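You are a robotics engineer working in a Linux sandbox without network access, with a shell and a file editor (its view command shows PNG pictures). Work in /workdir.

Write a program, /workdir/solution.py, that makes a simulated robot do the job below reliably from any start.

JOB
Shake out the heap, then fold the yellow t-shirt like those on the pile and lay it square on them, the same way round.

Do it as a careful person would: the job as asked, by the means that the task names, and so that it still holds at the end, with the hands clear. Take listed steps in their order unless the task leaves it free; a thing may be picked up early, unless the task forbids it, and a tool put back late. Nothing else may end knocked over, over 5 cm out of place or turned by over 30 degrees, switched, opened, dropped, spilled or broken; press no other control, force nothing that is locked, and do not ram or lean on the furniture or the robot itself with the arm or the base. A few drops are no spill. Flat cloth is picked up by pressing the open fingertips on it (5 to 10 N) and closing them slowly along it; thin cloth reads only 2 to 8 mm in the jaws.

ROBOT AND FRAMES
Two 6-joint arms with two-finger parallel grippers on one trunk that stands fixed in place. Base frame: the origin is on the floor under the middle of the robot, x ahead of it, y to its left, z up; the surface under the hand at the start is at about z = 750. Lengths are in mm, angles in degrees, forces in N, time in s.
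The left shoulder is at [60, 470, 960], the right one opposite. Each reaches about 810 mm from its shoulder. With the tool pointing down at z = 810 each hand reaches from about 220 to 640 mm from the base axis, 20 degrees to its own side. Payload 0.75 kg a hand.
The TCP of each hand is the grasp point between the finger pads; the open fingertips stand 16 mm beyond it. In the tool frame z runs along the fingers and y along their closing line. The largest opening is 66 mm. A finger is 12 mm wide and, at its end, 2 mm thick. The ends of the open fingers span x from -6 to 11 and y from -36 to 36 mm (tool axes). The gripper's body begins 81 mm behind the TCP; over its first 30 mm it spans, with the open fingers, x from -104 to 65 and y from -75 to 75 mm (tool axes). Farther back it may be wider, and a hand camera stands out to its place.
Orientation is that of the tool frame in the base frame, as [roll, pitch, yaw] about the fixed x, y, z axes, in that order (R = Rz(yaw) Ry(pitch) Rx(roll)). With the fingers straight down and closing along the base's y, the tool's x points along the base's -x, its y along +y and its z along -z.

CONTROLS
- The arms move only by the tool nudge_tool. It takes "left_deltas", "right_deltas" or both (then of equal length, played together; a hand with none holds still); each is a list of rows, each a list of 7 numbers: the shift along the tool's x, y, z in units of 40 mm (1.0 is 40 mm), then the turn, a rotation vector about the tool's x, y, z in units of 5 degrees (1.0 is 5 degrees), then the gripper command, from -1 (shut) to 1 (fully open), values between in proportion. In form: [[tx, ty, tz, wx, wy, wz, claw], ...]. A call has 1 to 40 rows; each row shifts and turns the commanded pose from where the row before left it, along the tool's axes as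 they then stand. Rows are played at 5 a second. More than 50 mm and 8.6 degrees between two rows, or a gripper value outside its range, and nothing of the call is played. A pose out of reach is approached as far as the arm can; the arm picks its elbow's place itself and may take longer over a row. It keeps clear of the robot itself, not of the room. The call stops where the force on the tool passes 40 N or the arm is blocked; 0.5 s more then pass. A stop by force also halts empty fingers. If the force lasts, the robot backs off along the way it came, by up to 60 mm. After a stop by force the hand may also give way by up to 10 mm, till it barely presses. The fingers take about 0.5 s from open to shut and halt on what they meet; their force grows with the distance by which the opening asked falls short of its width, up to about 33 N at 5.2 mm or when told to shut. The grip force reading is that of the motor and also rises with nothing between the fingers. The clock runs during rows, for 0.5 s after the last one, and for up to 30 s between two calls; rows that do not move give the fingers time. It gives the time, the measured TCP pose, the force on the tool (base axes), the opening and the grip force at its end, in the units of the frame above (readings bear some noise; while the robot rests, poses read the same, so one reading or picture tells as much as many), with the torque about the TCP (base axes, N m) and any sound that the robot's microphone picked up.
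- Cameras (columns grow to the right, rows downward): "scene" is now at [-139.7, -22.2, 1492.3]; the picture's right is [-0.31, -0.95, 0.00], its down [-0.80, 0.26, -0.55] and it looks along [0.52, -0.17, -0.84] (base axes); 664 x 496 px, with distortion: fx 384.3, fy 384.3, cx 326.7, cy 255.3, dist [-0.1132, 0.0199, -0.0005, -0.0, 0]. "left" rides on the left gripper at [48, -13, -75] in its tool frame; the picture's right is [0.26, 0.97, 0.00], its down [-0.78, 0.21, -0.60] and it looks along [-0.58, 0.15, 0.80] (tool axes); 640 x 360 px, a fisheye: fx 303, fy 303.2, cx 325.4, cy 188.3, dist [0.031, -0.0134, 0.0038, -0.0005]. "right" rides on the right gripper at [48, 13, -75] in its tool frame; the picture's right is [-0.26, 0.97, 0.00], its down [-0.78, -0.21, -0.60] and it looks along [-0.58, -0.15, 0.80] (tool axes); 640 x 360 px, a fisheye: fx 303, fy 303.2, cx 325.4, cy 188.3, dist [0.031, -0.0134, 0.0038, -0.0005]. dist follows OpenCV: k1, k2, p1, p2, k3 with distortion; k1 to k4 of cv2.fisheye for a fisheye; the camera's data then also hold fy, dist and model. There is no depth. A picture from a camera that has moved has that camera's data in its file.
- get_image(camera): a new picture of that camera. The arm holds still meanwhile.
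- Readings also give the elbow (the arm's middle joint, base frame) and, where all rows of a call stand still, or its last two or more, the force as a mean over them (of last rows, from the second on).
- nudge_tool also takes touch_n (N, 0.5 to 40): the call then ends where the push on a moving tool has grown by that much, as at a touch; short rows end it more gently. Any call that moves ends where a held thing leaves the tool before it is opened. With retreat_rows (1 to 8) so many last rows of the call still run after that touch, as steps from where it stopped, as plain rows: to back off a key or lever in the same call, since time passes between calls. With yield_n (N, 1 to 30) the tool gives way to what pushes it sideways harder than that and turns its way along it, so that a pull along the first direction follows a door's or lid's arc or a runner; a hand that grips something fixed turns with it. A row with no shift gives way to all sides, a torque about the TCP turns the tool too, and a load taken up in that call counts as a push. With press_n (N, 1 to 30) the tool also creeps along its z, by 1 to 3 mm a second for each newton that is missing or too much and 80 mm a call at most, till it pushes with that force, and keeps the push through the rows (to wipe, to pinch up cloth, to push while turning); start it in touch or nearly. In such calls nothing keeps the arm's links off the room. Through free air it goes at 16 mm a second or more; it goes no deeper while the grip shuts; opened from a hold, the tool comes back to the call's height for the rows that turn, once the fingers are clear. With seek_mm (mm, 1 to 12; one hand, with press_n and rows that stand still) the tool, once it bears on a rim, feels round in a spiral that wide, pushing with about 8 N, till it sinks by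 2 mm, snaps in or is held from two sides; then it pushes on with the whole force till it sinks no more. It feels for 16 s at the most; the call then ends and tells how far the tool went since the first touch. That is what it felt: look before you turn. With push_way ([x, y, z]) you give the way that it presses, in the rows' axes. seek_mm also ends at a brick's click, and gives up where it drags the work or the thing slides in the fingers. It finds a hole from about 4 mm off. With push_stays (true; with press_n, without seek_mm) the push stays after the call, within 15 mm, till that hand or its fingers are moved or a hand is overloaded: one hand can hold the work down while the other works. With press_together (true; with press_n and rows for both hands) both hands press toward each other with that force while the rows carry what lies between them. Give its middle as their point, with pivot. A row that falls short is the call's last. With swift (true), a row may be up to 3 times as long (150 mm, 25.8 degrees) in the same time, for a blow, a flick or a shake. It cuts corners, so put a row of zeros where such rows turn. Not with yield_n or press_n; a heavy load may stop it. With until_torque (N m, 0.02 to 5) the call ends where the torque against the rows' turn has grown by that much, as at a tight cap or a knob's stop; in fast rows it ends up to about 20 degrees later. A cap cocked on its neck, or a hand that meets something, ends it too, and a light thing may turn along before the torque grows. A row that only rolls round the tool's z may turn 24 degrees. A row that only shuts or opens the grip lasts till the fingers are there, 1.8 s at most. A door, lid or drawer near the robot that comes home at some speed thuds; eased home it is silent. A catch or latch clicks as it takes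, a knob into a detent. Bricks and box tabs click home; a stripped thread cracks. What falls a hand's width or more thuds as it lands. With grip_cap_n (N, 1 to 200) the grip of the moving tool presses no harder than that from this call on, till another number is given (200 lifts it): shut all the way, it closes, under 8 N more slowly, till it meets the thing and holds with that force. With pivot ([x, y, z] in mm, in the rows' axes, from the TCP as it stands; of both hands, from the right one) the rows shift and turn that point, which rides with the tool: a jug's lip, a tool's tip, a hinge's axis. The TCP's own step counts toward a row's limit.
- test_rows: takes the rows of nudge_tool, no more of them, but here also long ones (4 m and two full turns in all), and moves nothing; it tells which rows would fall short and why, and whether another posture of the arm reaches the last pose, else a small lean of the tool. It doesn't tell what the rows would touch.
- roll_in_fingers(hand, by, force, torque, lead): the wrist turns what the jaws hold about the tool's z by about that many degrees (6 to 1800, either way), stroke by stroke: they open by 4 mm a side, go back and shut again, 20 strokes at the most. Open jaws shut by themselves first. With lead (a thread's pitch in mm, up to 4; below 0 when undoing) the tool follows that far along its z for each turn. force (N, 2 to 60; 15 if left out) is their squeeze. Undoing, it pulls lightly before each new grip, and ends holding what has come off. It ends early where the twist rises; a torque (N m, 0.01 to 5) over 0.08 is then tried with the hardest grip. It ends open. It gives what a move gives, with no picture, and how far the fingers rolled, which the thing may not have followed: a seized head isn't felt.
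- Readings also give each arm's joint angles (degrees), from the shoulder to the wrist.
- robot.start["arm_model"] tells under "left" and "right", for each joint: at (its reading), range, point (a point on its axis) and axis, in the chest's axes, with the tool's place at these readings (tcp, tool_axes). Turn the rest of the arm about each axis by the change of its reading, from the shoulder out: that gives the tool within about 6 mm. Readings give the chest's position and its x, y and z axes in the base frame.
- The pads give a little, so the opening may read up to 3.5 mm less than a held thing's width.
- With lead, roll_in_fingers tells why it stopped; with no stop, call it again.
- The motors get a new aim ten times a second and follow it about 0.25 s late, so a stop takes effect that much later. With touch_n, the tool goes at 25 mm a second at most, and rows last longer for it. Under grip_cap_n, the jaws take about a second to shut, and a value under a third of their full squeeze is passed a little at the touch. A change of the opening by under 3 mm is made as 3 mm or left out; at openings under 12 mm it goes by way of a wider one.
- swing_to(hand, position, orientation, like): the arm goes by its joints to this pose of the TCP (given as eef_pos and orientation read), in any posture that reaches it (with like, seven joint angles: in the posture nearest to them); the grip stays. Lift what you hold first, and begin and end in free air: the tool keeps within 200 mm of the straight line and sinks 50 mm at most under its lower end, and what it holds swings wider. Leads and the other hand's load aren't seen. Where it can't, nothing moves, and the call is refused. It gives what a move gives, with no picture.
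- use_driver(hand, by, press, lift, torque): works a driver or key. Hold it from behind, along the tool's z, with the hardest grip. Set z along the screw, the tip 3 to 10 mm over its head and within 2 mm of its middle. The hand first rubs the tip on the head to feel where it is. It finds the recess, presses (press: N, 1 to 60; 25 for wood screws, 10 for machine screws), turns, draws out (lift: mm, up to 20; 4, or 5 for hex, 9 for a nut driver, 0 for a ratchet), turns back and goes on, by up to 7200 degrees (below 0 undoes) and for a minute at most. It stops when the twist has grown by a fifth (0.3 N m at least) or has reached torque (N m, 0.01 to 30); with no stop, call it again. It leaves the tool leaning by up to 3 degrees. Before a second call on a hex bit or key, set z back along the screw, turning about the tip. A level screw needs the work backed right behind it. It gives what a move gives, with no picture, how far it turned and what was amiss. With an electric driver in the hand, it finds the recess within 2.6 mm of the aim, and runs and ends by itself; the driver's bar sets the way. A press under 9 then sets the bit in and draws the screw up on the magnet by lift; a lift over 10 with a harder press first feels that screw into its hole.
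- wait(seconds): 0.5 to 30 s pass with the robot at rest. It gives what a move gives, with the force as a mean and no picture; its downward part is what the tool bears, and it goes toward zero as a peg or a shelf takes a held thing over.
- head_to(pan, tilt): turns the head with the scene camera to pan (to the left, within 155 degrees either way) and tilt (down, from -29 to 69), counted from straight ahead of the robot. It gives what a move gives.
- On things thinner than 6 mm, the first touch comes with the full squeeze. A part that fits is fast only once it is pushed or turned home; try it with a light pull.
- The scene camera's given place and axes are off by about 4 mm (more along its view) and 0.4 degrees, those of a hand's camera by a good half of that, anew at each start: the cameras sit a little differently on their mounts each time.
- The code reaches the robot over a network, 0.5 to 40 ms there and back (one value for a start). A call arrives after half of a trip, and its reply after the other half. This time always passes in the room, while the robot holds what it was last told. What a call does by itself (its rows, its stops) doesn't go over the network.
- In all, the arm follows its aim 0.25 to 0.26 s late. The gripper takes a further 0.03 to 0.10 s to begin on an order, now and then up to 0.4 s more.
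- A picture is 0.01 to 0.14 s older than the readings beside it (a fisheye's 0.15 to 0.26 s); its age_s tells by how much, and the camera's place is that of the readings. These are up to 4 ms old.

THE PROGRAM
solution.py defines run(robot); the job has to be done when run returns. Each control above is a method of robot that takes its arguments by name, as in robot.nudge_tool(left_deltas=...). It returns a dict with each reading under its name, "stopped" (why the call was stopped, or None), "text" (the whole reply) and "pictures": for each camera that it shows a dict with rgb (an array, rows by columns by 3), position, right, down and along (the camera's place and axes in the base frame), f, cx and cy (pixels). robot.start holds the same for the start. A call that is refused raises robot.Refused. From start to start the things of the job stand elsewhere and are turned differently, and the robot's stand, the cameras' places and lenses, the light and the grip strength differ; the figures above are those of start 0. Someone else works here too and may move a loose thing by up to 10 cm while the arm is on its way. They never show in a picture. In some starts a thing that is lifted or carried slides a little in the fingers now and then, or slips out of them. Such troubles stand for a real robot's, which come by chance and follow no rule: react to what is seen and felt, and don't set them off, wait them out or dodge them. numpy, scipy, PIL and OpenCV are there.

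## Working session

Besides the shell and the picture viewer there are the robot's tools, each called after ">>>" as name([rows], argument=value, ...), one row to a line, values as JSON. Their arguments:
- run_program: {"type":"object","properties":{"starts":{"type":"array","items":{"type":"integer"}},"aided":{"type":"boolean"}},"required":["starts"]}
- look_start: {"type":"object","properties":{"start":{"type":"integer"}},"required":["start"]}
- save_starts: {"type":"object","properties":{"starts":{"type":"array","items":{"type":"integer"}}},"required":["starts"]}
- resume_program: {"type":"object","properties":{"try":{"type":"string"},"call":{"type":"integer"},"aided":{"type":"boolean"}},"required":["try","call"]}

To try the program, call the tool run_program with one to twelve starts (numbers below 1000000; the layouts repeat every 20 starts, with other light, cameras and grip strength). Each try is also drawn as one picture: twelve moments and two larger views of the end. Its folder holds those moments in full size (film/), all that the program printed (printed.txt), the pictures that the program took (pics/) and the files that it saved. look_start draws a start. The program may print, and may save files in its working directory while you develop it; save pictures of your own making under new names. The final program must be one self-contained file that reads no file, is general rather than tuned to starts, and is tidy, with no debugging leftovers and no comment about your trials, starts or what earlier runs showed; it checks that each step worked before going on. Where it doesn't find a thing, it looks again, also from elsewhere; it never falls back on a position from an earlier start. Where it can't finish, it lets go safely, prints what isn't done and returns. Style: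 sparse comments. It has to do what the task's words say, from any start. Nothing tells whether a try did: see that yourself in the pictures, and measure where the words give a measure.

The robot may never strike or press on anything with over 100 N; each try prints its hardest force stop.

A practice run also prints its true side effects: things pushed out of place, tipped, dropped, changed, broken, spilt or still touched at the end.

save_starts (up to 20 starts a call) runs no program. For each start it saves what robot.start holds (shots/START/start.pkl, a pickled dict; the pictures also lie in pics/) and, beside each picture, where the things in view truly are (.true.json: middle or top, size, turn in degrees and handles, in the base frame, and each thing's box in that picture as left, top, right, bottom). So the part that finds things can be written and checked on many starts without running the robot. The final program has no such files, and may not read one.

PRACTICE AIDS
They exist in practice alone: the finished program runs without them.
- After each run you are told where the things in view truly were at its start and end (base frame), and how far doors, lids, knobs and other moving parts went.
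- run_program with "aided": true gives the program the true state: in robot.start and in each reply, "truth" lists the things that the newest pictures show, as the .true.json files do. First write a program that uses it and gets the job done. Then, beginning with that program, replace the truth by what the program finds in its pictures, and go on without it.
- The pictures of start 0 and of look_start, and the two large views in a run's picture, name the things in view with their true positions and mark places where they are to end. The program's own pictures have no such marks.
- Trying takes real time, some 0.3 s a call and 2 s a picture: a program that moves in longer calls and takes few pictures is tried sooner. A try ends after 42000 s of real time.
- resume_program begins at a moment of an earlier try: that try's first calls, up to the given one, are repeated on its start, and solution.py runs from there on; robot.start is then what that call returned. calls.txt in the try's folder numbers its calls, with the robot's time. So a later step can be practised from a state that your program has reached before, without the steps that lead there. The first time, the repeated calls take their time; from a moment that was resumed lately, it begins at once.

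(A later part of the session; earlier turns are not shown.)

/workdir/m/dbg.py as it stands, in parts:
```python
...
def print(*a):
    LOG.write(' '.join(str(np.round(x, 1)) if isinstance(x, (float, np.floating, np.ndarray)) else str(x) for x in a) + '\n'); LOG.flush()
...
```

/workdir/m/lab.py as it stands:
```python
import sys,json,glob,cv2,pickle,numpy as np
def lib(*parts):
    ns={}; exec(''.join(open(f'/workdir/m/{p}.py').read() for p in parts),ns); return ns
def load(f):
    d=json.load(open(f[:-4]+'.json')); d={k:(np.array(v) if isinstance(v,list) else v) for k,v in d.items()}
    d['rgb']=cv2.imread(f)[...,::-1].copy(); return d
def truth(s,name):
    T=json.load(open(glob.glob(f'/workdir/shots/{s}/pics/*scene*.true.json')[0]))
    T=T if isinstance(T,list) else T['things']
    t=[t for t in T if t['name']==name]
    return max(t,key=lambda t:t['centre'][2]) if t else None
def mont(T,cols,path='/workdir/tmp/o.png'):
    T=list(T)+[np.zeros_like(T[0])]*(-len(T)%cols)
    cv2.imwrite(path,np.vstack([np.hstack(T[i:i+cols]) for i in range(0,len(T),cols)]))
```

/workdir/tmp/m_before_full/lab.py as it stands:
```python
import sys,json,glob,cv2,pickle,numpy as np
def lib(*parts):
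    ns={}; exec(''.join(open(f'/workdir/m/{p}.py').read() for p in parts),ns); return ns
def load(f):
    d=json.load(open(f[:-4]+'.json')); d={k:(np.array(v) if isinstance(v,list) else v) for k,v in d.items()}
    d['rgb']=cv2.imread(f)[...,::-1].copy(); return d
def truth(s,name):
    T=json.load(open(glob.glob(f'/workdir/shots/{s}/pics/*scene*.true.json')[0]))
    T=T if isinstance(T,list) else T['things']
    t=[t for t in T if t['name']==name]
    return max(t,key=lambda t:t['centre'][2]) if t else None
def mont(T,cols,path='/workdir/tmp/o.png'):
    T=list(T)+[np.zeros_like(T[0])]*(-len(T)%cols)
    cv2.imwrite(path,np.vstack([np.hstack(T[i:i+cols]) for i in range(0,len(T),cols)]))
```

```bash
cd /workdir; cat > m/strokes.py <<'E'
import sys,re,glob,numpy as np
A=lambda s:np.array(re.findall(r'-?\d+\.?\d*(?:e[-+]\d+)?',s),float)
rows=[]
for d in sorted(sum([glob.glob(f'/workdir/runs/{r}_start*') for r in sys.argv[1:]],[])):
    try: L=open(d+'/log.txt').read().split('\n')
    except: continue
    for i,l in enumerate(L):
        if l.startswith('goal') and 'plan (' in l:
            p=A(l.split('plan')[1]); h='l' if 'left' in l else 'r'
            b0=A(L[i-1].split('true')[1]) if 'true [' in L[i-1] else None
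            calls=[]; b1=None
            for j in range(i+1,min(i+80,len(L))):
                m=L[j]
                if m.startswith('board'):
                    b1=A(m.split('true')[1]); break
                if re.match(r'#\d+ nudge_tool stroke',m):
                    st='F' if 'passed its limit' in m else 'T' if 'changed by' in m else 'x' if 'stop None' not in m else ''
                    k=next(x for x in L[j+1:] if x.startswith('    '+h+' ['))
                    a=A(k); calls.append((st,a))
            sh=np.array([60,470 if h=='l' else -470]); r=p[:2]-sh
            off=abs((p[2]-np.degrees(np.arctan2(r[1],r[0]))+180)%360-180)
            if not calls or b0 is None or b1 is None or len(b1)<3: continue
            rows.append((off,f"{d.split('/')[-1]:12s} {h} pitch {p[6]:2.0f} off {off:3.0f} dist {np.linalg.norm(r):3.0f} len {np.linalg.norm(p[3:5]-p[:2]):3.0f} turn {p[5]-p[2]:3.0f} | moved {np.linalg.norm(b1[:2]-b0[:2]):3.0f} turn {b1[2]-b0[2]:3.0f} | "+' '.join(f"{st}{a[2]-750:.0f}/{a[5]:.0f}/{a[8]:.0f}" for st,a in calls[:-1])))
for o,r in sorted(rows): print(r)
E
python3 m/strokes.py 029 030 031 032 033 034 035 036
```

```text
032_start12  r pitch 14 off   5 dist 265 len  35 turn   4 | moved  24 turn   6 | F5/9/3 13/2/4 8/-2/4 9/-1/4
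032_start13  r pitch 14 off   8 dist 289 len  28 turn   5 | moved  31 turn   5 | 1/5/30 6/0/4 2/-6/4 2/-5/3
036_start4   r pitch  0 off  12 dist 246 len  14 turn   3 | moved   0 turn   0 | 3/0/3 T1/-2/7 5/-2/-5 7/-1/11 T7/-1/6
036_start4   r pitch  0 off  12 dist 246 len  14 turn   3 | moved   0 turn   0 | 4/1/3 T1/-2/3 5/-2/-5 7/0/9 7/-1/18
036_start4   r pitch  0 off  12 dist 246 len  14 turn   3 | moved   1 turn   0 | 4/1/3 1/-2/12 T1/-2/5
036_start4   r pitch  0 off  12 dist 247 len  14 turn   3 | moved   0 turn   0 | 4/1/3 T1/-2/4 5/-2/-6 7/0/8 T7/0/4
032_start12  r pitch  0 off  16 dist 256 len  40 turn   0 | moved  14 turn   1 | 0/4/10 9/3/3 F2/-2/-5
036_start15  r pitch  0 off  16 dist 249 len  71 turn  -3 | moved  10 turn  -2 | 3/0/2 T1/-2/6 5/-2/-4 T6/-1/1 10/-3/-6 T13/0/4
036_start4   r pitch  0 off  16 dist 254 len  20 turn  -1 | moved  14 turn   1 | 3/0/3 T1/-2/6 4/-3/-5 T6/-1/-1 9/-3/-6 11/-1/7 12/-1/2
036_start15  r pitch  0 off  17 dist 231 len 113 turn  18 | moved  16 turn   3 | 1/-2/10 T1/-2/11 3/-4/-4 T5/-2/1 10/-1/-6 14/3/6 14/3/4
032_start13  r pitch  0 off  17 dist 288 len  51 turn  -7 | moved  11 turn  -3 | 1/5/35 6/-1/3 F3/-5/-4
036_start4   r pitch  0 off  17 dist 248 len  31 turn  -2 | moved   7 turn   0 | 3/0/4 T1/-2/8 5/-2/-4 T6/-1/-2 10/-2/-6 T11/-1/-2
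036_start15  r pitch 14 off  17 dist 263 len  60 turn   0 | moved  50 turn  -3 | 3/0/1 T3/0/10 4/-5/-3 4/-5/3 4/-5/4
034_start8   r pitch  0 off  18 dist 264 len  61 turn   3 | moved  55 turn   1 | 6/2/5 6/2/-5 11/7/4 11/7/5
034_start14  r pitch  0 off  19 dist 215 len  43 turn   3 | moved  29 turn   2 | 5/1/3 3/-1/1 6/2/6 6/2/19
029_start14  r pitch  0 off  22 dist 206 len  70 turn   8 | moved   6 turn  -1 | 
029_start7   r pitch  0 off  23 dist 202 len 113 turn  19 | moved   0 turn   0 | 
034_start8   r pitch 14 off  25 dist 262 len  25 turn   4 | moved  24 turn   3 | 5/1/2 8/4/2 8/4/2 8/4/3
032_start8   r pitch  0 off  25 dist 230 len  43 turn   6 | moved  28 turn   5 | 0/4/18 7/1/3 6/0/6 6/0/16
032_start14  r pitch  0 off  26 dist 213 len  76 turn  11 | moved   0 turn   0 | 0/4/19 8/2/3 F4/0/11
032_start14  r pitch  0 off  26 dist 213 len  76 turn  11 | moved   0 turn   0 | 0/4/34 6/0/3 F5/-1/4
032_start14  r pitch  0 off  26 dist 213 len  76 turn  11 | moved   0 turn   0 | F0/4/2 8/2/4 F4/0/4
032_start14  r pitch  0 off  26 dist 213 len  76 turn  11 | moved   0 turn   0 | F0/4/4 7/1/4 F4/0/4
032_start14  r pitch  0 off  26 dist 213 len  76 turn  11 | moved   1 turn   0 | 0/4/20 7/1/4 F3/-1/5
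032_start14  r pitch  0 off  26 dist 212 len  76 turn  11 | moved   1 turn   0 | 0/4/27 7/2/4 F6/2/6
032_start14  r pitch  0 off  26 dist 212 len  76 turn  11 | moved   1 turn   0 | F0/4/8 8/2/3 F5/2/5
034_start14  r pitch  0 off  26 dist 212 len  76 turn  11 | moved  13 turn   2 | 9/5/3 14/10/-6 19/15/2
032_start8   r pitch  0 off  30 dist 230 len  80 turn   0 | moved   0 turn   0 | 0/4/25 8/2/4 F5/1/7
032_start8   r pitch  0 off  30 dist 230 len  80 turn   0 | moved   0 turn   0 | 2/6/3 8/0/3 F6/-2/5
032_start8   r pitch  0 off  32 dist 237 len  81 turn  -4 | moved   2 turn   0 | 1/5/4 6/-1/3 F7/-1/6
032_start8   r pitch  0 off  32 dist 237 len  81 turn  -4 | moved   0 turn  -1 | 1/5/3 6/-1/4 F5/-3/5
032_start8   r pitch  0 off  32 dist 237 len  81 turn  -4 | moved   1 turn   0 | 1/5/3 12/5/2 F6/4/4
032_start8   r pitch  0 off  40 dist 283 len  41 turn   2 | moved  36 turn  -1 | 0/4/18 9/3/4 5/1/6 5/1/11
032_start16  r pitch  0 off  45 dist 273 len 115 turn -14 | moved 100 turn -10 | 2/6/15 12/4/3 6/2/6 6/2/8
036_start18  r pitch 14 off  47 dist 399 len  29 turn  -5 | moved   0 turn   0 | 13/10/35
036_start18  r pitch 14 off  47 dist 398 len  29 turn  -5 | moved   0 turn   0 | 13/10/35 F14/11/8
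036_start18  r pitch  0 off  53 dist 306 len 102 turn  -5 | moved  10 turn  -1 | 3/0/4 T1/-2/1 5/-2/-5 T5/-2/-5 10/0/-4 T15/5/-1
034_start6   r pitch  0 off  60 dist 353 len 139 turn -20 | moved 105 turn -22 | 4/0/4 0/-4/5 -1/-5/7 -1/-5/6
032_start2   r pitch 14 off  60 dist 377 len  56 turn   9 | moved   0 turn   0 | 2/0/15 F2/0/2
032_start2   r pitch 14 off  60 dist 376 len  56 turn   9 | moved   0 turn   0 | 2/0/13 F2/0/7
032_start2   r pitch 14 off  60 dist 376 len  56 turn   9 | moved   0 turn   0 | 3/1/7 F2/0/0
029_start2   r pitch 14 off  61 dist 377 len 140 turn  23 | moved  92 turn  21 | 3/1/4
032_start2   r pitch 14 off  61 dist 377 len  56 turn   9 | moved   0 turn   0 | 2/0/12 F2/0/1
032_start2   r pitch 14 off  61 dist 377 len  56 turn   9 | moved   0 turn   0 | 3/1/11 F2/0/-1
036_start2   r pitch 14 off  61 dist 377 len 167 turn  28 | moved 114 turn  26 | 4/1/3 3/0/4
034_start2   r pitch 14 off  61 dist 378 len 140 turn  23 | moved  92 turn  21 | 4/0/4 4/0/2 5/1/2 6/2/2
032_start2   r pitch 14 off  61 dist 377 len  56 turn   9 | moved   0 turn   0 | 2/0/12 F2/0/3
032_start2   r pitch 14 off  61 dist 377 len  56 turn   9 | moved   0 turn   0 | 3/1/10 F2/0/-2
034_start2   r pitch  0 off  63 dist 380 len 141 turn -23 | moved  98 turn -26 | 3/-1/3 0/-4/3 0/-4/3 0/-4/4
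036_start18  r pitch 14 off  65 dist 388 len 140 turn  23 | moved 101 turn  23 | 4/1/16 F5/2/6 5/-5/-5 11/0/4 12/1/5
032_start6   r pitch  0 off  65 dist 341 len 150 turn -18 | moved 118 turn -20 | 9/7/4 6/4/5 6/4/6
036_start7   r pitch 14 off  66 dist 406 len  56 turn   9 | moved  47 turn  11 | 5/2/4 3/0/8 4/1/5
029_start2   r pitch 14 off  66 dist 380 len  25 turn   4 | moved  22 turn   3 | 2/0/11 3/1/3
034_start2   r pitch 14 off  68 dist 392 len  28 turn   5 | moved  12 turn   3 | 3/-1/8 6/2/3 6/2/2 6/2/2
034_start2   r pitch 14 off  70 dist 406 len  14 turn   2 | moved   0 turn   0 | 3/-1/10 3/-1/2 3/-1/2 3/-1/2
034_start2   r pitch 14 off  70 dist 406 len  14 turn   2 | moved   0 turn   0 | 3/-1/10 4/0/3 4/0/2 4/0/2
034_start2   r pitch 14 off  70 dist 406 len  14 turn   2 | moved   0 turn   0 | 3/-1/7 3/-1/2 3/-1/3 3/-1/3
034_start2   r pitch 14 off  70 dist 406 len  14 turn   2 | moved   1 turn   0 | 3/-1/4 4/0/2 4/0/2 4/0/3
029_start6   r pitch 14 off  73 dist 386 len 125 turn  21 | moved  97 turn  18 | 2/0/3
032_start6   r pitch 14 off  73 dist 354 len 100 turn  15 | moved  86 turn  12 | 7/5/2 4/2/2
034_start6   r pitch 14 off  74 dist 384 len 140 turn  23 | moved 107 turn  20 | 5/1/3 2/-2/2 2/-2/2
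036_start3   r pitch 14 off  76 dist 397 len  88 turn  13 | moved  64 turn  10 | 2/-1/5 2/-1/9 2/-1/11
034_start16  r pitch 14 off  78 dist 477 len 208 turn  34 | moved 129 turn  35 | 7/3/3 6/2/3 8/4/4 8/4/5
032_start8   r pitch 14 off  79 dist 373 len 139 turn  23 | moved 101 turn  17 | 7/5/3 3/1/1 3/1/2
036_start19  r pitch 14 off  80 dist 418 len  23 turn   2 | moved  26 turn   2 | 1/-2/9 1/-2/11 1/-2/8
029_start8   r pitch 14 off  82 dist 437 len  14 turn   2 | moved   8 turn   1 | 5/3/1 4/2/2
032_start16  r pitch 14 off  83 dist 342 len 128 turn  11 | moved 110 turn  14 | 6/4/10 6/4/12 7/5/11
029_start16  r pitch 14 off  84 dist 357 len 115 turn  13 | moved  87 turn  16 | 6/4/14 7/5/7
034_start8   r pitch 14 off  85 dist 415 len  98 turn  17 | moved  70 turn  12 | 5/3/2 2/0/3 2/0/1
034_start18  r pitch 14 off  87 dist 448 len  61 turn   2 | moved  59 turn   1 | 4/2/9 4/2/7 4/2/10
029_start17  r pitch 14 off  89 dist 408 len  92 turn  11 | moved  74 turn   9 | 2/0/2 2/0/3
032_start17  r pitch 14 off  89 dist 408 len  92 turn  11 | moved  74 turn   8 | 3/1/3 2/0/2 1/-1/1
034_start17  r pitch 14 off  89 dist 408 len 103 turn  12 | moved  87 turn  10 | 4/2/3 3/1/2 3/1/1
029_start8   r pitch 14 off  90 dist 376 len  95 turn   9 | moved  86 turn   3 | 4/2/2 4/2/3
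036_start5   r pitch 14 off  95 dist 462 len 112 turn  18 | moved  69 turn  18 | 4/1/7 4/1/2 4/1/4
031_start15  r pitch 14 off  96 dist 495 len  46 turn  -6 | moved  42 turn  -8 | 7/5/3 4/2/3 3/1/0
032_start12  r pitch 14 off  97 dist 410 len  21 turn   1 | moved  22 turn   3 | 1/-1/5 1/-1/4 1/-1/6
029_start12  r pitch 14 off  98 dist 426 len  92 turn   4 | moved  82 turn   6 | 2/0/-1 2/0/0
034_start16  r pitch 14 off  99 dist 383 len 112 turn -18 | moved  76 turn -18 | 4/2/13 5/3/14 F5/3/0
034_start12  r pitch 14 off  99 dist 473 len  91 turn  11 | moved  72 turn  13 | 5/3/4 2/0/3 2/0/2
036_start5   r pitch 14 off 100 dist 353 len  75 turn  -7 | moved  70 turn  -7 | 1/-2/4 2/-1/9 2/-1/7
034_start12  r pitch 14 off 102 dist 454 len  21 turn   1 | moved  15 turn   3 | 7/5/3 1/-1/0 1/-1/1
032_start12  r pitch 14 off 102 dist 396 len  72 turn   3 | moved  65 turn   5 | 6/4/4 1/-1/0 1/-1/0
034_start8   r pitch 14 off 102 dist 408 len  50 turn   2 | moved  51 turn  -1 | 4/2/2 -1/-3/-2 -1/-3/-1
029_start18  r pitch 14 off 104 dist 444 len 100 turn -15 | moved  66 turn -17 | 2/0/8 2/0/12
032_start13  r pitch 14 off 104 dist 496 len  74 turn  -6 | moved  79 turn  -9 | 2/0/12 3/1/7 3/1/10
029_start11  r pitch 14 off 105 dist 404 len 142 turn   6 | moved 143 turn   5 | 2/0/1 2/0/0
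032_start11  r pitch 14 off 105 dist 404 len 142 turn   6 | moved 142 turn   5 | 6/4/3 2/0/1 2/0/1
034_start11  r pitch 14 off 105 dist 404 len 142 turn   6 | moved 142 turn   4 | 4/2/3 2/0/-1 2/0/-2
032_start18  r pitch 14 off 105 dist 430 len  85 turn -14 | moved  56 turn -15 | 2/0/9 2/0/7 2/0/10
032_start7   r pitch 14 off 107 dist 414 len 112 turn -18 | moved  81 turn -17 | 7/5/3 3/1/2 1/-1/0
036_start7   r pitch 14 off 107 dist 414 len 112 turn -18 | moved  84 turn -17 | 7/4/3 2/-1/1 0/-3/0
036_start15  r pitch 14 off 108 dist 417 len  70 turn   0 | moved  73 turn  -5 | 1/-2/5 1/-2/6 1/-2/5
029_start12  r pitch 14 off 108 dist 516 len 114 turn -17 | moved  98 turn -16 | 6/4/4 6/4/6
032_start12  r pitch 14 off 108 dist 516 len 114 turn -17 | moved  97 turn -14 | 9/7/3 0/-2/0 0/-2/-2
034_start12  r pitch 14 off 108 dist 516 len 114 turn -17 | moved  95 turn -14 | 10/8/2 0/-2/-2 0/-2/-1
036_start5   r pitch 14 off 108 dist 496 len 140 turn -22 | moved 109 turn -20 | 0/-3/10 0/-3/9 1/-2/7
034_start4   r pitch 14 off 108 dist 426 len  80 turn   0 | moved  86 turn  -3 | 7/5/2 2/0/1 2/0/-2
032_start7   r pitch 14 off 108 dist 331 len 250 turn   0 | moved 256 turn   0 | 2/0/4 3/1/2 3/1/2
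036_start1   r pitch 14 off 109 dist 421 len 119 turn   0 | moved 128 turn   3 | 1/-2/5 1/-2/7 1/-2/6
032_start13  r pitch 14 off 109 dist 485 len  71 turn   3 | moved  75 turn   0 | 4/2/3 3/1/4 3/1/4
036_start19  r pitch 14 off 109 dist 384 len 244 turn  11 | moved 233 turn   7 | 1/-2/9 0/-3/5 0/-3/5
029_start13  r pitch 14 off 110 dist 470 len  89 turn   0 | moved  96 turn  -4 | 2/0/7 2/0/9
036_start7   r pitch 14 off 111 dist 318 len 224 turn -11 | moved 225 turn  -9 | 1/-2/6 2/-1/2
034_start14  r pitch 14 off 111 dist 413 len 160 turn -19 | moved 152 turn -20 | 3/1/12 2/0/7 2/0/9
034_start13  r pitch 14 off 111 dist 471 len 100 turn   0 | moved 103 turn  -3 | 4/2/2 2/0/2 2/0/2
034_start8   r pitch  0 off 111 dist 560 len 126 turn -21 | moved  87 turn -25 | 0/-2/10 0/-2/5 0/-2/4
036_start4   r pitch 14 off 111 dist 398 len  11 turn  -1 | moved  16 turn  -4 | 0/-3/2 -1/-4/4 -1/-4/6
034_start16  r pitch  0 off 111 dist 565 len 161 turn -19 | moved 139 turn -14 | 2/0/12 3/1/8 3/1/7
036_start4   r pitch 14 off 113 dist 471 len  43 turn   3 | moved  41 turn   1 | -1/-4/3 -2/-5/6 -2/-5/5
034_start14  r pitch 14 off 114 dist 427 len 149 turn  12 | moved 139 turn  10 | 1/-1/10 1/-1/8 1/-1/10
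034_start4   r pitch 14 off 114 dist 456 len  81 turn   3 | moved  79 turn   1 | 3/1/3 -1/-3/-1 -1/-3/-2
036_start4   r pitch 14 off 114 dist 355 len  69 turn   8 | moved  69 turn   6 | 2/-1/5 2/-1/4 2/-1/3
029_start13  r pitch 14 off 115 dist 471 len 102 turn   4 | moved  97 turn   4 | 3/1/10 3/1/9
034_start13  r pitch 14 off 116 dist 472 len 101 turn   5 | moved  96 turn   4 | 2/0/12 3/1/9 3/1/10
029_start4   r pitch 14 off 116 dist 427 len 111 turn  -6 | moved 111 turn  -9 | -1/-3/-2 -2/-4/-3
032_start4   r pitch 14 off 116 dist 427 len 111 turn  -6 | moved 110 turn  -9 | 4/2/4 -2/-4/-2 -1/-3/-2
036_start1   r pitch 14 off 116 dist 448 len 120 turn   0 | moved 122 turn   3 | 0/-3/5 0/-3/7 0/-3/8
029_start17  r pitch 14 off 121 dist 505 len  80 turn -10 | moved  71 turn -12 | 2/0/1 2/0/1
034_start17  r pitch 14 off 122 dist 509 len 104 turn -12 | moved  90 turn -14 | 2/0/10 2/0/7 2/0/6
032_start11  r pitch 14 off 122 dist 470 len 143 turn  -6 | moved 136 turn  -7 | -2/-4/7 -1/-3/3 -1/-3/4
029_start11  r pitch 14 off 122 dist 470 len 143 turn  -6 | moved 136 turn  -7 | -1/-3/3 -1/-3/5
032_start17  r pitch 14 off 122 dist 504 len  80 turn -10 | moved  80 turn -10 | 2/0/10 2/0/8 2/0/7
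032_start4   r pitch 14 off 123 dist 435 len 117 turn  11 | moved 117 turn   9 | 8/6/2 2/0/-1 2/0/-2
032_start18  r pitch  0 off 123 dist 571 len  60 turn  -3 | moved  59 turn  -2 | 0/-2/9 0/-2/5 0/-2/5
034_start11  r pitch 14 off 123 dist 472 len 142 turn  -6 | moved 136 turn  -7 | -1/-3/3 -1/-3/5 -1/-3/4
029_start4   r pitch 14 off 123 dist 434 len 117 turn  11 | moved 119 turn   9 | 2/0/-2 2/0/-2
036_start15  r pitch 14 off 125 dist 369 len 101 turn  15 | moved  86 turn  15 | 2/-1/10 2/-1/4 2/-1/5
034_start6   r pitch  0 off 126 dist 563 len  83 turn -14 | moved  56 turn -14 | 0/-2/7 0/-2/4 0/-2/5
032_start8   r pitch 14 off 127 dist 453 len  81 turn  -3 | moved  86 turn  -8 | 7/5/2 1/-1/-2 2/0/0
029_start18  r pitch  0 off 127 dist 567 len  71 turn   3 | moved  65 turn   5 | 0/-2/4 0/-2/5
029_start16  r pitch 14 off 128 dist 453 len 102 turn  -5 | moved 100 turn   1 | 2/0/0 2/0/0
032_start16  r pitch 14 off 128 dist 506 len 115 turn -14 | moved 104 turn -10 | 8/6/3 3/1/1 3/1/2
029_start8   r pitch 14 off 129 dist 469 len 100 turn   0 | moved 108 turn  -4 | 2/0/4 1/-1/5
036_start19  r pitch 14 off 130 dist 506 len 264 turn -12 | moved 267 turn -15 | 3/0/11 3/0/8 3/0/11
029_start6   r pitch 14 off 130 dist 537 len  69 turn  -8 | moved  51 turn  -9 | 1/-1/6 1/-1/3
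036_start18  r pitch  0 off 131 dist 568 len 115 turn -14 | moved 108 turn -15 | -1/-4/9 0/-3/3 0/-3/3
032_start6   r pitch  0 off 132 dist 545 len  56 turn  -9 | moved  37 turn -11 | 9/7/2 0/-2/-2 0/-2/-2
034_start8   r pitch 14 off 133 dist 395 len  56 turn   9 | moved  57 turn   9 | 4/2/2 2/0/-1 2/0/-2
034_start16  r pitch  0 off 134 dist 565 len  70 turn   0 | moved  71 turn   6 | 3/1/13 3/1/6 3/1/6
036_start3   r pitch 14 off 135 dist 368 len 221 turn -37 | moved 167 turn -41 | 3/0/3 1/-2/1 1/-2/6
031_start5   r pitch 14 off 137 dist 412 len  42 turn   7 | moved  32 turn   9 | 8/6/3 1/-1/-1 1/-1/-1
036_start5   r pitch 14 off 137 dist 412 len  42 turn   7 | moved  34 turn   9 | 8/5/3 1/-2/-1 2/-1/-3
036_start3   r pitch 14 off 138 dist 459 len 227 turn  28 | moved 203 turn  27 | 2/-1/8 1/-2/5 1/-2/8
036_start2   r pitch 14 off 140 dist 470 len 110 turn   0 | moved 118 turn   0 | 2/-1/10 2/-1/8 2/-1/7
036_start2   r pitch  0 off 142 dist 577 len  64 turn  10 | moved  60 turn   8 | 0/-3/7 1/-2/5 0/-3/4
029_start18  r pitch 14 off 143 dist 498 len  28 turn   5 | moved  23 turn   5 | -1/-3/-2 -1/-3/-3
032_start7   r pitch 14 off 143 dist 492 len 172 turn   8 | moved 169 turn  10 | 3/1/12 1/-1/6 1/-1/7
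032_start18  r pitch 14 off 143 dist 499 len  28 turn   5 | moved  21 turn   5 | 8/6/2 -1/-3/-3 -1/-3/-1
034_start18  r pitch 14 off 143 dist 499 len  57 turn  10 | moved  44 turn  11 | 8/6/3 -1/-3/-2 -1/-3/-3
036_start7   r pitch 14 off 143 dist 499 len 192 turn  17 | moved 172 turn  19 | 5/2/3 1/-2/1 1/-2/0
032_start8   r pitch 14 off 144 dist 429 len  21 turn   1 | moved  33 turn   0 | 6/4/2 2/0/-2 2/0/-1
034_start2   r pitch  0 off 148 dist 571 len  81 turn   4 | moved  83 turn   3 | 0/-2/11 1/-1/3 1/-1/4
029_start2   r pitch  0 off 148 dist 575 len  81 turn   4 | moved  85 turn   2 | 1/-1/-2 1/-1/0
029_start6   r pitch  0 off 149 dist 570 len  86 turn   8 | moved  91 turn   4 | 1/-1/0 1/-1/-1
034_start6   r pitch  0 off 149 dist 570 len  86 turn   8 | moved  90 turn   5 | 3/1/3 1/-1/-1 1/-1/-1
032_start6   r pitch  0 off 150 dist 569 len 107 turn   9 | moved 109 turn   5 | 6/4/2 1/-1/-1 1/-1/-1
036_start2   r pitch  0 off 151 dist 582 len  39 turn   0 | moved  44 turn  -2 | 30/27/2 5/2/3 1/-2/-1 1/-2/-1
036_start18  r pitch  0 off 152 dist 584 len 100 turn   0 | moved 103 turn  -2 | F98/95/3 2/-1/1 2/-1/0
036_start3   r pitch 14 off 152 dist 442 len  28 turn   5 | moved  24 turn   6 | 2/-1/8 2/-1/5 1/-2/7
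034_start2   r pitch  0 off 153 dist 556 len  80 turn   0 | moved  89 turn   0 | 0/-2/10 1/-1/3 1/-1/3
032_start8   r pitch  0 off 153 dist 573 len  51 turn   7 | moved  52 turn   3 | 8/6/2 0/-2/-1 1/-1/-1
029_start6   r pitch 14 off 153 dist 522 len  57 turn   9 | moved  38 turn   9 | 1/-1/-1 1/-1/-1
032_start6   r pitch 14 off 153 dist 522 len  57 turn   9 | moved  38 turn  10 | 3/1/2 1/-1/-1 1/-1/0
034_start6   r pitch 14 off 153 dist 522 len  57 turn   9 | moved  38 turn   9 | 6/4/2 1/-1/-1 1/-1/0
029_start16  r pitch  0 off 156 dist 569 len 102 turn   4 | moved 109 turn   8 | 2/0/0 2/0/-1
032_start16  r pitch  0 off 156 dist 569 len 102 turn   4 | moved 108 turn   8 | 5/3/3 2/0/-2 2/0/-2
029_start8   r pitch  0 off 157 dist 575 len  76 turn  12 | moved  70 turn   7 | 1/-1/-3 1/-1/-2
032_start8   r pitch  0 off 159 dist 546 len  23 turn   3 | moved  31 turn   0 | 7/5/3 1/-1/-1 1/-1/-2
034_start8   r pitch  0 off 160 dist 563 len  64 turn   6 | moved  67 turn   1 | 6/4/2 1/-1/-1 1/-1/-1
036_start3   r pitch 14 off 161 dist 533 len  41 turn  -2 | moved  40 turn  -4 | 23/20/3 11/8/2 1/-2/2 2/-1/1
032_start8   r pitch  0 off 165 dist 549 len  82 turn  -3 | moved  80 turn -10 | 6/4/2 1/-1/-1 1/-1/-2
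036_start7   r pitch 14 off 169 dist 521 len  85 turn -14 | moved  74 turn -13 | 4/1/2 1/-2/2 1/-2/3
032_start7   r pitch 14 off 170 dist 483 len  22 turn   2 | moved  29 turn   1 | 3/1/11 2/0/8 2/0/7
036_start15  r pitch  0 off 170 dist 581 len  85 turn  -8 | moved  95 turn -10 | 50/47/1 15/12/2 7/4/2 7/4/2
034_start16  r pitch  0 off 173 dist 571 len  29 turn  -5 | moved  30 turn  -5 | 2/0/10 2/0/4 2/0/4
032_start13  r pitch  0 off 174 dist 574 len  42 turn   3 | moved  37 turn   2 | 7/5/3 8/6/3 1/-1/-1
036_start4   r pitch 14 off 176 dist 532 len  21 turn   1 | moved  29 turn  -1 | 41/38/2 37/34/0 24/21/-2 23/20/2 1/-2/0
032_start12  r pitch  0 off 177 dist 549 len  40 turn  -2 | moved  47 turn   1 | 8/6/2 0/-2/-2 0/-2/-3
```

```bash
cd /workdir; cat > m/t5.py <<'E'
import sys,re,glob,numpy as np
A=lambda s:np.array(re.findall(r'-?\d+\.?\d*(?:e[-+]\d+)?',s),float)
def loc(p,b):
    a=np.radians(b[2]); d=np.asarray(p)[...,:2]-b[:2]; return np.stack([d@[np.cos(a),np.sin(a)],d@[-np.sin(a),np.cos(a)]],-1).round().astype(int)
for d in sorted(sum([glob.glob(f'/workdir/runs/{r}_start*') for r in sys.argv[1:]],[]),key=lambda d:(d.split('/')[-1][:3],int(d.split('start')[-1]))):
    L=open(d+'/log.txt').read().split('\n')
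    I=[i for i,l in enumerate(L) if l.startswith('packet')]
    if not I: continue
    i=I[-1]; bl=[l for l in L[:i] if l.startswith('board')][-1]; seen=A(bl.split('true')[0]); b=A(bl.split('true')[1])
    pk=A(L[i]); T0=A([l for l in L[:i] if l.startswith('    T ')][-1]); fr=np.r_[pk[:2],pk[2]]
    print('==',d.split('/')[-1],'board',b,'seen err',loc(seen,b),'held',pk[3:7],'err',pk[7:],'| true neck in packet',loc(T0[12:14],fr),'corners',loc(T0[20:32].reshape(4,3),fr).tolist())
    k=0
    for j in range(i,len(L)):
        l=L[j]
        if l.startswith('    T '):
            t=A(l); print('    neck',loc(t[12:14],b),t[14],'corners',loc(t[20:32].reshape(4,3),b).tolist(),'own',loc(t[:12].reshape(4,3),b).tolist()); k+=1
            if k==3: break
        if re.match(r'#\d+ nudge_tool turn_onto',l):
            H=[A(x) for x in L[j+1:j+5] if re.match('    [lr] \[',x)][:2]
            print('        ',' | '.join(f"{loc(a[:2],b)} z {a[2]:.0f} lag {loc(b[:2]+a[3:5],b)} {a[5]:.0f} w {a[9]}" for a in H))
E
python3 m/t5.py 036
```

```text
== 036_start1 board [ 402. -266.   28.] seen err [-1 -3] held [205.4  60.3 202.6 -57.8] err [-1.9 -2.   3.   9.4] | true neck in packet [7 0] corners [[14, -73], [217, -72], [208, 80], [10, 79]]
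         [136 326] z 1035 lag [2 0] -21 w 5.8 | [ 89 213] z 1038 lag [-3  1] -15 w 7.9
         [134  62] z 1022 lag [1 0] -18 w 5.5 | [140 -58] z 1028 lag [-1  4] -9 w 7.7
    neck [148 -20] 846.0 corners [[71, -69], [142, -86], [147, 71], [88, 73]] own [[111, 24], [124, -76], [120, -37], [137, 35]]
         [71 63] z 985 lag [3 2] -14 w 5.5 | [ 81 -58] z 971 lag [1 5] -17 w 7.7
         [-20  63] z 884 lag [1 3] -17 w 5.5 | [-11 -61] z 895 lag [-2  3] -9 w 7.7
         [-59  63] z 836 lag [6 1] -8 w 5.5 | [-52 -60] z 831 lag [-1  3] -4 w 7.7
    neck [96 -5] 805.0 corners [[-74, -86], [95, -75], [112, 49], [-84, 75]] own [[21, 25], [13, -95], [13, -33], [-1, 40]]
         [-137   65] z 901 lag [4 3] -39 w 64.3 | [-130  -59] z 929 lag [-3  3] -11 w 63.6
    neck [91  1] 805.0 corners [[-118, -75], [93, -69], [89, 72], [-133, 61]] own [[19, 26], [15, -95], [13, -33], [-6, 44]]
== 036_start2 board [ 359. -224.    1.] seen err [ 3 -5] held [205.7  62.  202.8 -69.5] err [ 0.  -3.8  1.5 -0.8] | true neck in packet [ 5 -2] corners [[8, -68], [208, -82], [206, 85], [14, 77]]
         [  7 293] z 1042 lag [-2  0] -14 w 5.5 | [ 12 149] z 1029 lag [ 1 -1] -24 w 5.0
         [135  56] z 1034 lag [-4 -3] -7 w 5.2 | [139 -78] z 1025 lag [-1  5] -13 w 5.0
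    neck [146 -10] 839.0 corners [[140, -88], [139, 78], [96, 92], [82, -88]] own [[111, 42], [116, -75], [107, -34], [139, 30]]
         [81 58] z 967 lag [ 0 -1] -20 w 5.2 | [ 79 -83] z 980 lag [0 0] -11 w 5.0
         [-12  62] z 906 lag [0 2] -2 w 5.2 | [-10 -83] z 893 lag [-1 -1] -5 w 5.0
         [-53  61] z 820 lag [5 1] -8 w 5.2 | [-53 -82] z 832 lag [0 0] 1 w 5.0
    neck [104 -36] 805.0 corners [[102, -91], [113, 44], [-73, 85], [-66, -93]] own [[32, 59], [49, -85], [6, -41], [19, 31]]
         [-130   66] z 917 lag [2 5] -23 w 63.6 | [-133  -84] z 932 lag [-5 -2] -8 w 63.8
    neck [103 -34] 805.0 corners [[102, -89], [112, 46], [-107, 63], [-98, -84]] own [[34, 59], [49, -85], [6, -41], [18, 32]]
== 036_start3 board [ 393. -229.    4.] seen err [5 5] held [205.6  65.3 209.  -64.2] err [-7.1 -8.3 -3.9  2.1] | true neck in packet [ 4 -4] corners [[5, -69], [207, -92], [206, 83], [9, 73]]
         [ -1 311] z 1034 lag [1 0] -22 w 7.8 | [ -6 178] z 1039 lag [-1  0] -20 w 8.1
         [132  69] z 1023 lag [-2  0] -18 w 7.4 | [137 -55] z 1026 lag [-1  9] -18 w 8.1
    neck [157   4] 844.0 corners [[140, -80], [163, 63], [129, 98], [66, -55]] own [[113, 36], [127, -52], [141, -40], [140, 46]]
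         [72 64] z 978 lag [-1 -1] -20 w 7.4 | [ 77 -69] z 986 lag [2 1] -15 w 8.1
         [-19  73] z 895 lag [-3  3] -12 w 7.4 | [-19 -66] z 894 lag [ 0 -2] -10 w 7.8
         [-62  74] z 820 lag [-2  4] -19 w 7.4 | [-64 -65] z 834 lag [-1  0] -2 w 7.8
    neck [ 91 -13] 805.0 corners [[87, -80], [100, 56], [-92, 90], [-85, -80]] own [[25, 49], [13, -64], [-9, -42], [4, 45]]
         [-134   75] z 906 lag [1 6] -34 w 63.6 | [-142  -68] z 932 lag [-4 -4] -8 w 64.0
    neck [84 -5] 805.0 corners [[-121, -81], [86, -70], [88, 66], [-130, 84]] own [[24, 50], [12, -65], [-11, -42], [-5, 48]]
== 036_start4 board [ 402. -312.   21.] seen err [-4  0] held [202.3  66.1 204.6 -68.7] err [10.6  2.  -0.4 -0.2] | true neck in packet [18  3] corners [[10, -64], [213, -80], [222, 93], [39, 93]]
         [ 81 308] z 1027 lag [0 2] -25 w 6.0 | [ 49 161] z 1035 lag [-2  1] -20 w 3.8
         [148  72] z 1015 lag [5 2] -22 w 5.8 | [131 -74] z 1033 lag [0 3] -7 w 3.6
    neck [138 -49] 848.0 corners [[92, -129], [118, -135], [137, 91], [95, 59]] own [[124, 38], [120, -120], [125, -97], [123, 2]]
         [75 70] z 955 lag [-1  3] -45 w 5.8 | [ 68 -77] z 970 lag [1 3] -16 w 3.6
         [-4 73] z 912 lag [1 5] -20 w 5.8 | [-22 -76] z 895 lag [-2  2] -9 w 3.6
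         [-46  75] z 833 lag [5 5] -13 w 5.8 | [-65 -77] z 833 lag [-1  3] -2 w 3.6
    neck [ 99 -32] 806.0 corners [[-83, -80], [91, -96], [112, 37], [-56, 91]] own [[59, 48], [11, -109], [12, -90], [-16, 16]]
         [-129   75] z 892 lag [-2  7] -48 w 64.0 | [-143  -76] z 931 lag [-4  3] -9 w 63.8
    neck [ 95 -23] 806.0 corners [[-132, -70], [92, -89], [104, 47], [-117, 93]] own [[55, 49], [10, -109], [11, -91], [-15, 17]]
== 036_start5 board [ 408. -276.   24.] seen err [-4 -4] held [206.1  67.5 205.6 -61.7] err [8.1 4.4 7.5 5.6] | true neck in packet [13 -7] corners [[26, -85], [215, -85], [215, 98], [25, 97]]
         [121 355] z 1044 lag [0 2] -12 w 8.7 | [ 58 224] z 1049 lag [-3 -1] -6 w 7.6
         [143  72] z 1038 lag [2 1] -3 w 8.4 | [136 -67] z 1041 lag [-4  3] 1 w 7.2
    neck [129 -13] 859.0 corners [[90, -78], [145, -92], [138, 94], [92, 86]] own [[99, 48], [125, -73], [127, -69], [126, 47]]
         [77 71] z 984 lag [-1  1] 1 w 8.4 | [ 82 -68] z 972 lag [-1  4] -8 w 7.2
         [-8 70] z 883 lag [2 1] -5 w 8.4 | [-10 -68] z 892 lag [-1  5] -3 w 7.2
         [-50  68] z 831 lag [8 0] 0 w 8.0 | [-50 -69] z 832 lag [3 5] 3 w 7.2
    neck [92 -3] 805.0 corners [[-71, -86], [93, -83], [84, 74], [-78, 83]] own [[3, 49], [52, -85], [-6, -73], [17, 55]]
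         [-126   66] z 915 lag [ 7 -2] -25 w 64.2 | [-135  -68] z 935 lag [-6  6] -5 w 64.2
    neck [93 -3] 805.0 corners [[-110, -87], [94, -84], [85, 74], [-124, 75]] own [[3, 49], [52, -85], [-7, -72], [18, 55]]
== 036_start7 board [ 401. -194.    1.] seen err [-8  3] held [201.4  61.9 200.5 -58.6] err [0.6 0.9 7.5 2.7] | true neck in packet [13 -7] corners [[23, -95], [217, -73], [217, 78], [16, 72]]
         [-25 295] z 1043 lag [-3 -1] -9 w 6.8 | [-19 164] z 1042 lag [-3  1] -9 w 7.4
         [125  69] z 1040 lag [-4 -3] 4 w 6.5 | [133 -51] z 1025 lag [-2  9] -11 w 7.4
    neck [136  50] 855.0 corners [[143, -78], [185, 78], [110, 117], [78, -45]] own [[120, 70], [132, -62], [127, -16], [141, 103]]
         [69 68] z 974 lag [-3 -1] 0 w 6.5 | [ 75 -60] z 978 lag [0 3] -9 w 7.4
         [-20  71] z 876 lag [-4 -1] -11 w 6.5 | [-12 -59] z 891 lag [0 2] -4 w 7.4
         [-61  73] z 829 lag [-1  0] -7 w 6.5 | [-53 -56] z 834 lag [3 4] 4 w 7.4
    neck [113  12] 804.0 corners [[-67, -81], [122, -56], [100, 81], [-76, 90]] own [[40, 64], [50, -77], [42, -37], [3, 95]]
         [-135   75] z 927 lag [-1  2] -13 w 64.5 | [-134  -61] z 932 lag [-3 -2] -8 w 64.5
    neck [112   9] 805.0 corners [[-112, -72], [120, -59], [100, 79], [-115, 74]] own [[40, 64], [49, -78], [40, -38], [3, 95]]
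== 036_start15 board [ 388. -264.   18.] seen err [22 -2] held [209.2  57.7 208.3 -73. ] err [ 1.3 -2.3  3.4 -0.8] | true neck in packet [17 -1] corners [[27, -79], [218, -86], [213, 85], [23, 79]]
         [ 50 328] z 1045 lag [-6  0] -14 w 6.8 | [ 11 192] z 1037 lag [1 0] -21 w 7.0
         [150  58] z 1043 lag [-8 -2] -1 w 6.6 | [162 -79] z 1036 lag [1 5] -7 w 6.8
    neck [155 -15] 852.0 corners [[120, -102], [162, -91], [165, 81], [106, 68]] own [[129, 37], [142, -74], [134, -31], [142, 41]]
         [92 56] z 982 lag [-11  -2] -2 w 6.6 | [ 97 -81] z 974 lag [-1  4] -16 w 6.6
         [ 7 59] z 886 lag [-9  0] -5 w 6.5 | [  6 -82] z 895 lag [-3  4] -10 w 6.6
         [-38  58] z 834 lag [-7 -1] 2 w 6.6 | [-39 -82] z 831 lag [-4  3] -5 w 6.6
    neck [120 -28] 805.0 corners [[-58, -90], [87, -106], [141, 13], [-32, 98]] own [[52, 43], [57, -76], [40, -35], [-4, 51]]
         [-112   63] z 913 lag [-6  4] -27 w 64.3 | [-115  -82] z 930 lag [-5  3] -10 w 63.4
    neck [103  -9] 805.0 corners [[-104, -86], [89, -97], [119, 37], [-115, 71]] own [[40, 48], [55, -75], [39, -31], [-14, 55]]
== 036_start18 board [ 420. -202.    4.] seen err [8 2] held [209.7  51.8 210.9 -55.7] err [-8.1 -3.7 -7.6  8.5] | true neck in packet [ -2 -12] corners [[1, -81], [213, -75], [201, 78], [12, 83]]
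         [-52 286] z 1050 lag [-5  0] -10 w 7.7 | [-53 178] z 1043 lag [-3  1] -18 w 7.4
         [132  53] z 1041 lag [-5 -3] -3 w 7.4 | [134 -46] z 1041 lag [-2  7] -5 w 7.4
    neck [153 -27] 852.0 corners [[142, -83], [170, 47], [125, 83], [96, -67]] own [[105, 8], [120, -29], [135, -37], [136, 31]]
         [73 53] z 971 lag [-5 -1] -16 w 7.0 | [ 72 -54] z 973 lag [-1  1] -16 w 7.4
         [-16  58] z 905 lag [-3 -1] -1 w 7.0 | [-20 -54] z 896 lag [-2 -3] -10 w 7.4
         [-60  61] z 822 lag [0 0] -4 w 7.4 | [-65 -50] z 834 lag [ 0 -2] -2 w 7.4
    neck [105 -36] 805.0 corners [[98, -91], [115, 33], [-85, 77], [-88, -74]] own [[19, 22], [13, -35], [8, -39], [17, 57]]
         [-136   66] z 923 lag [-1  4] -17 w 63.7 | [-143  -51] z 929 lag [-4 -4] -11 w 64.0
    neck [ 94 -30] 805.0 corners [[75, -98], [98, 50], [-122, 83], [-133, -63]] own [[16, 23], [13, -35], [8, -39], [7, 58]]
== 036_start19 board [ 394. -207.    8.] seen err [ 5 -9] held [210.8  57.  202.1 -55.6] err [-3.4 -0.1 -7.2  0.5] | true neck in packet [5 1] corners [[196, -79], [220, 65], [37, 108], [-10, -49]]
         [-18 275] z 1039 lag [0 1] -22 w 3.0 | [-35 148] z 1029 lag [ 0 -1] -23 w 7.6
         [137  54] z 1034 lag [-1 -2] -12 w 2.9 | [137 -70] z 1016 lag [2 1] -21 w 7.6
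    neck [180 -55] 843.0 corners [[93, -85], [177, -80], [142, 88], [105, 87]] own [[131, 62], [121, -48], [142, -67], [157, 17]]
         [73 55] z 978 lag [-1 -1] -18 w 2.9 | [ 72 -73] z 982 lag [ 3 -2] -17 w 7.6
         [-17  59] z 891 lag [0 2] -17 w 2.9 | [-17 -69] z 892 lag [ 0 -1] -11 w 7.4
         [-62  58] z 820 lag [2 3] -23 w 2.9 | [-61 -72] z 833 lag [-1 -2] -4 w 7.4
    neck [ 99 -92] 790.0 corners [[-84, -91], [84, -116], [98, 58], [-70, 81]] own [[44, 96], [-11, -59], [18, -75], [103, 47]]
         [-138   61] z 904 lag [2 6] -36 w 64.0 | [-138  -71] z 932 lag [-4 -1] -8 w 63.5
    neck [ 95 -99] 795.0 corners [[-113, -87], [87, -116], [28, 128], [-103, 77]] own [[28, 128], [-11, -60], [12, -80], [85, 39]]/workdir/m/t5.py:19: SyntaxWarning: invalid escape sequence '\['
  H=[A(x) for x in L[j+1:j+5] if re.match('    [lr] \[',x)][:2]
```

```bash
cd /workdir; python3 m/seq.py 036 14 make_room:0:754 make_room:1:754 make_room:2:754 make_room:3:754 && cp tmp/o.png tmp/o1.png;  python3 m/seq.py 036 14 make_room:4:754 make_room:5:754 make_room:6:754 make_room:7:754 && cp tmp/o.png tmp/o2.png; python3 m/seq.py 036 14 make_room:8:754 make_room:9:754 make_room:10:754 make_room:11:754; python3 -c "
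import cv2,numpy as np
cv2.imwrite('tmp/o.png',np.vstack([cv2.imread(f'tmp/{f}.png') for f in ('o1','o2','o')]))"; grep -E "^(   tip|   RETRY|hem|    T )" runs/036_start14/log.txt | cut -c1-170 | head -40
```

```text
    T [[420, -144, 762], [443, -152, 751], [511, -215, 751], [408, -36, 766]] [493.0, -109.0, 752.0] 0.2 851.0 | c [444.0, -133.0, 780.0] [[525, -232, 752], [538, -79, 75
hem 0 0 area 25.8
   tip left [408.  -42.3] [401.5 -36.9]
   tip right [ 517.9 -229.2] [ 515.8 -230. ]
    T [[522, 184, 767], [538, -119, 761], [307, -183, 755], [278, 257, 764]] [372.0, 55.0, 756.0] 0.7 788.0 | c [350.0, 29.0, 756.0] [[267, -181, 754], [538, -119, 761], 
hem 97.2 3 area 94.3
   tip left [531.6 176.8] [517.1 179.2]
   tip right [ 538.8 -121.6] [ 534.6 -120.4]
    T [[638, 156, 752], [647, -129, 758], [327, -195, 757], [317, 174, 751]] [233.0, 5.0, 752.0] 0.9 791.0 | c [423.0, 5.0, 756.0] [[288, -181, 771], [648, -139, 752], [6
hem 98.0 3 area 127.9
   tip left [645.6 145.2] [630.8 148.2]
   tip right [ 641.2 -139.7] [ 638.  -141.2]
    T [[651, 133, 752], [653, -124, 765], [348, -190, 758], [339, 144, 751]] [254.0, -2.0, 752.0] 0.8 780.0 | c [436.0, 3.0, 756.0] [[304, -178, 765], [653, -138, 752], [
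hem 93.1 3 area 123.5
   tip left [647.6 139.2] [635.9 144.7]
   tip right [ 655.2 -137.2] [ 647.3 -138. ]
    T [[652, 123, 752], [653, -126, 763], [328, -168, 757], [358, 154, 751]] [270.0, 7.0, 752.0] 0.8 781.0 | c [438.0, 10.0, 756.0] [[299, -153, 763], [649, -147, 760], [
hem 96.8 0 area 120.7
   tip left [647.9 135.7] [640.3 135.7]
   tip right [ 649.2 -149.6] [ 644.4 -148.4]
    T [[649, 130, 752], [662, -114, 755], [334, -131, 758], [349, 160, 751]] [260.0, 27.0, 768.0] 0.8 802.0 | c [441.0, 15.0, 757.0] [[301, -119, 779], [659, -144, 752], 
hem 92.5 0 area 116.2
   tip left [647.9 141.7] [642.8 144.7]
   tip right [ 655.6 -143.6] [ 655.7 -144.9]
    T [[629, 116, 752], [648, -114, 756], [331, -122, 757], [345, 158, 751]] [253.0, 43.0, 765.0] 0.8 797.0 | c [436.0, 26.0, 757.0] [[291, -108, 766], [643, -142, 752], 
hem 90.0 0 area 117.1
   tip left [630. 152.] [621.2 151.4]
   tip right [ 643.2 -141.6] [ 639.3 -141.1]
    T [[650, 119, 752], [658, -101, 756], [338, -112, 757], [366, 153, 751]] [266.0, 59.0, 770.0] 0.8 790.0 | c [450.0, 39.0, 756.0] [[298, -98, 767], [651, -133, 755], [
hem 86.4 -3 area 116.6
   tip left [659.7 145.9] [654.9 146.9]
   tip right [ 647.9 -133.6] [ 649.7 -132. ]
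    T [[642, 105, 757], [659, -111, 756], [342, -122, 756], [350, 139, 751]] [257.0, 27.0, 779.0] 0.8 791.0 | c [446.0, 21.0, 756.0] [[303, -122, 772], [654, -143, 756], 
hem 89.8 -3 area 117.1
   tip left [661.7 129.9] [650.4 133.2]
   tip right [ 651.7 -143.6] [ 648.9 -142.8]
    T [[637, 118, 754], [654, -103, 756], [325, -156, 757], [336, 143, 751]] [253.0, 34.0, 773.0] 0.8 782.0 | c [437.0, 22.0, 756.0] [[320, -166, 754], [652, -136, 758], 
hem 87.0 0 area 118.6
   tip left [637.9 138. ] [634.5 129.8]
   tip right [ 650.8 -136.9] [ 648.5 -134.5]
```

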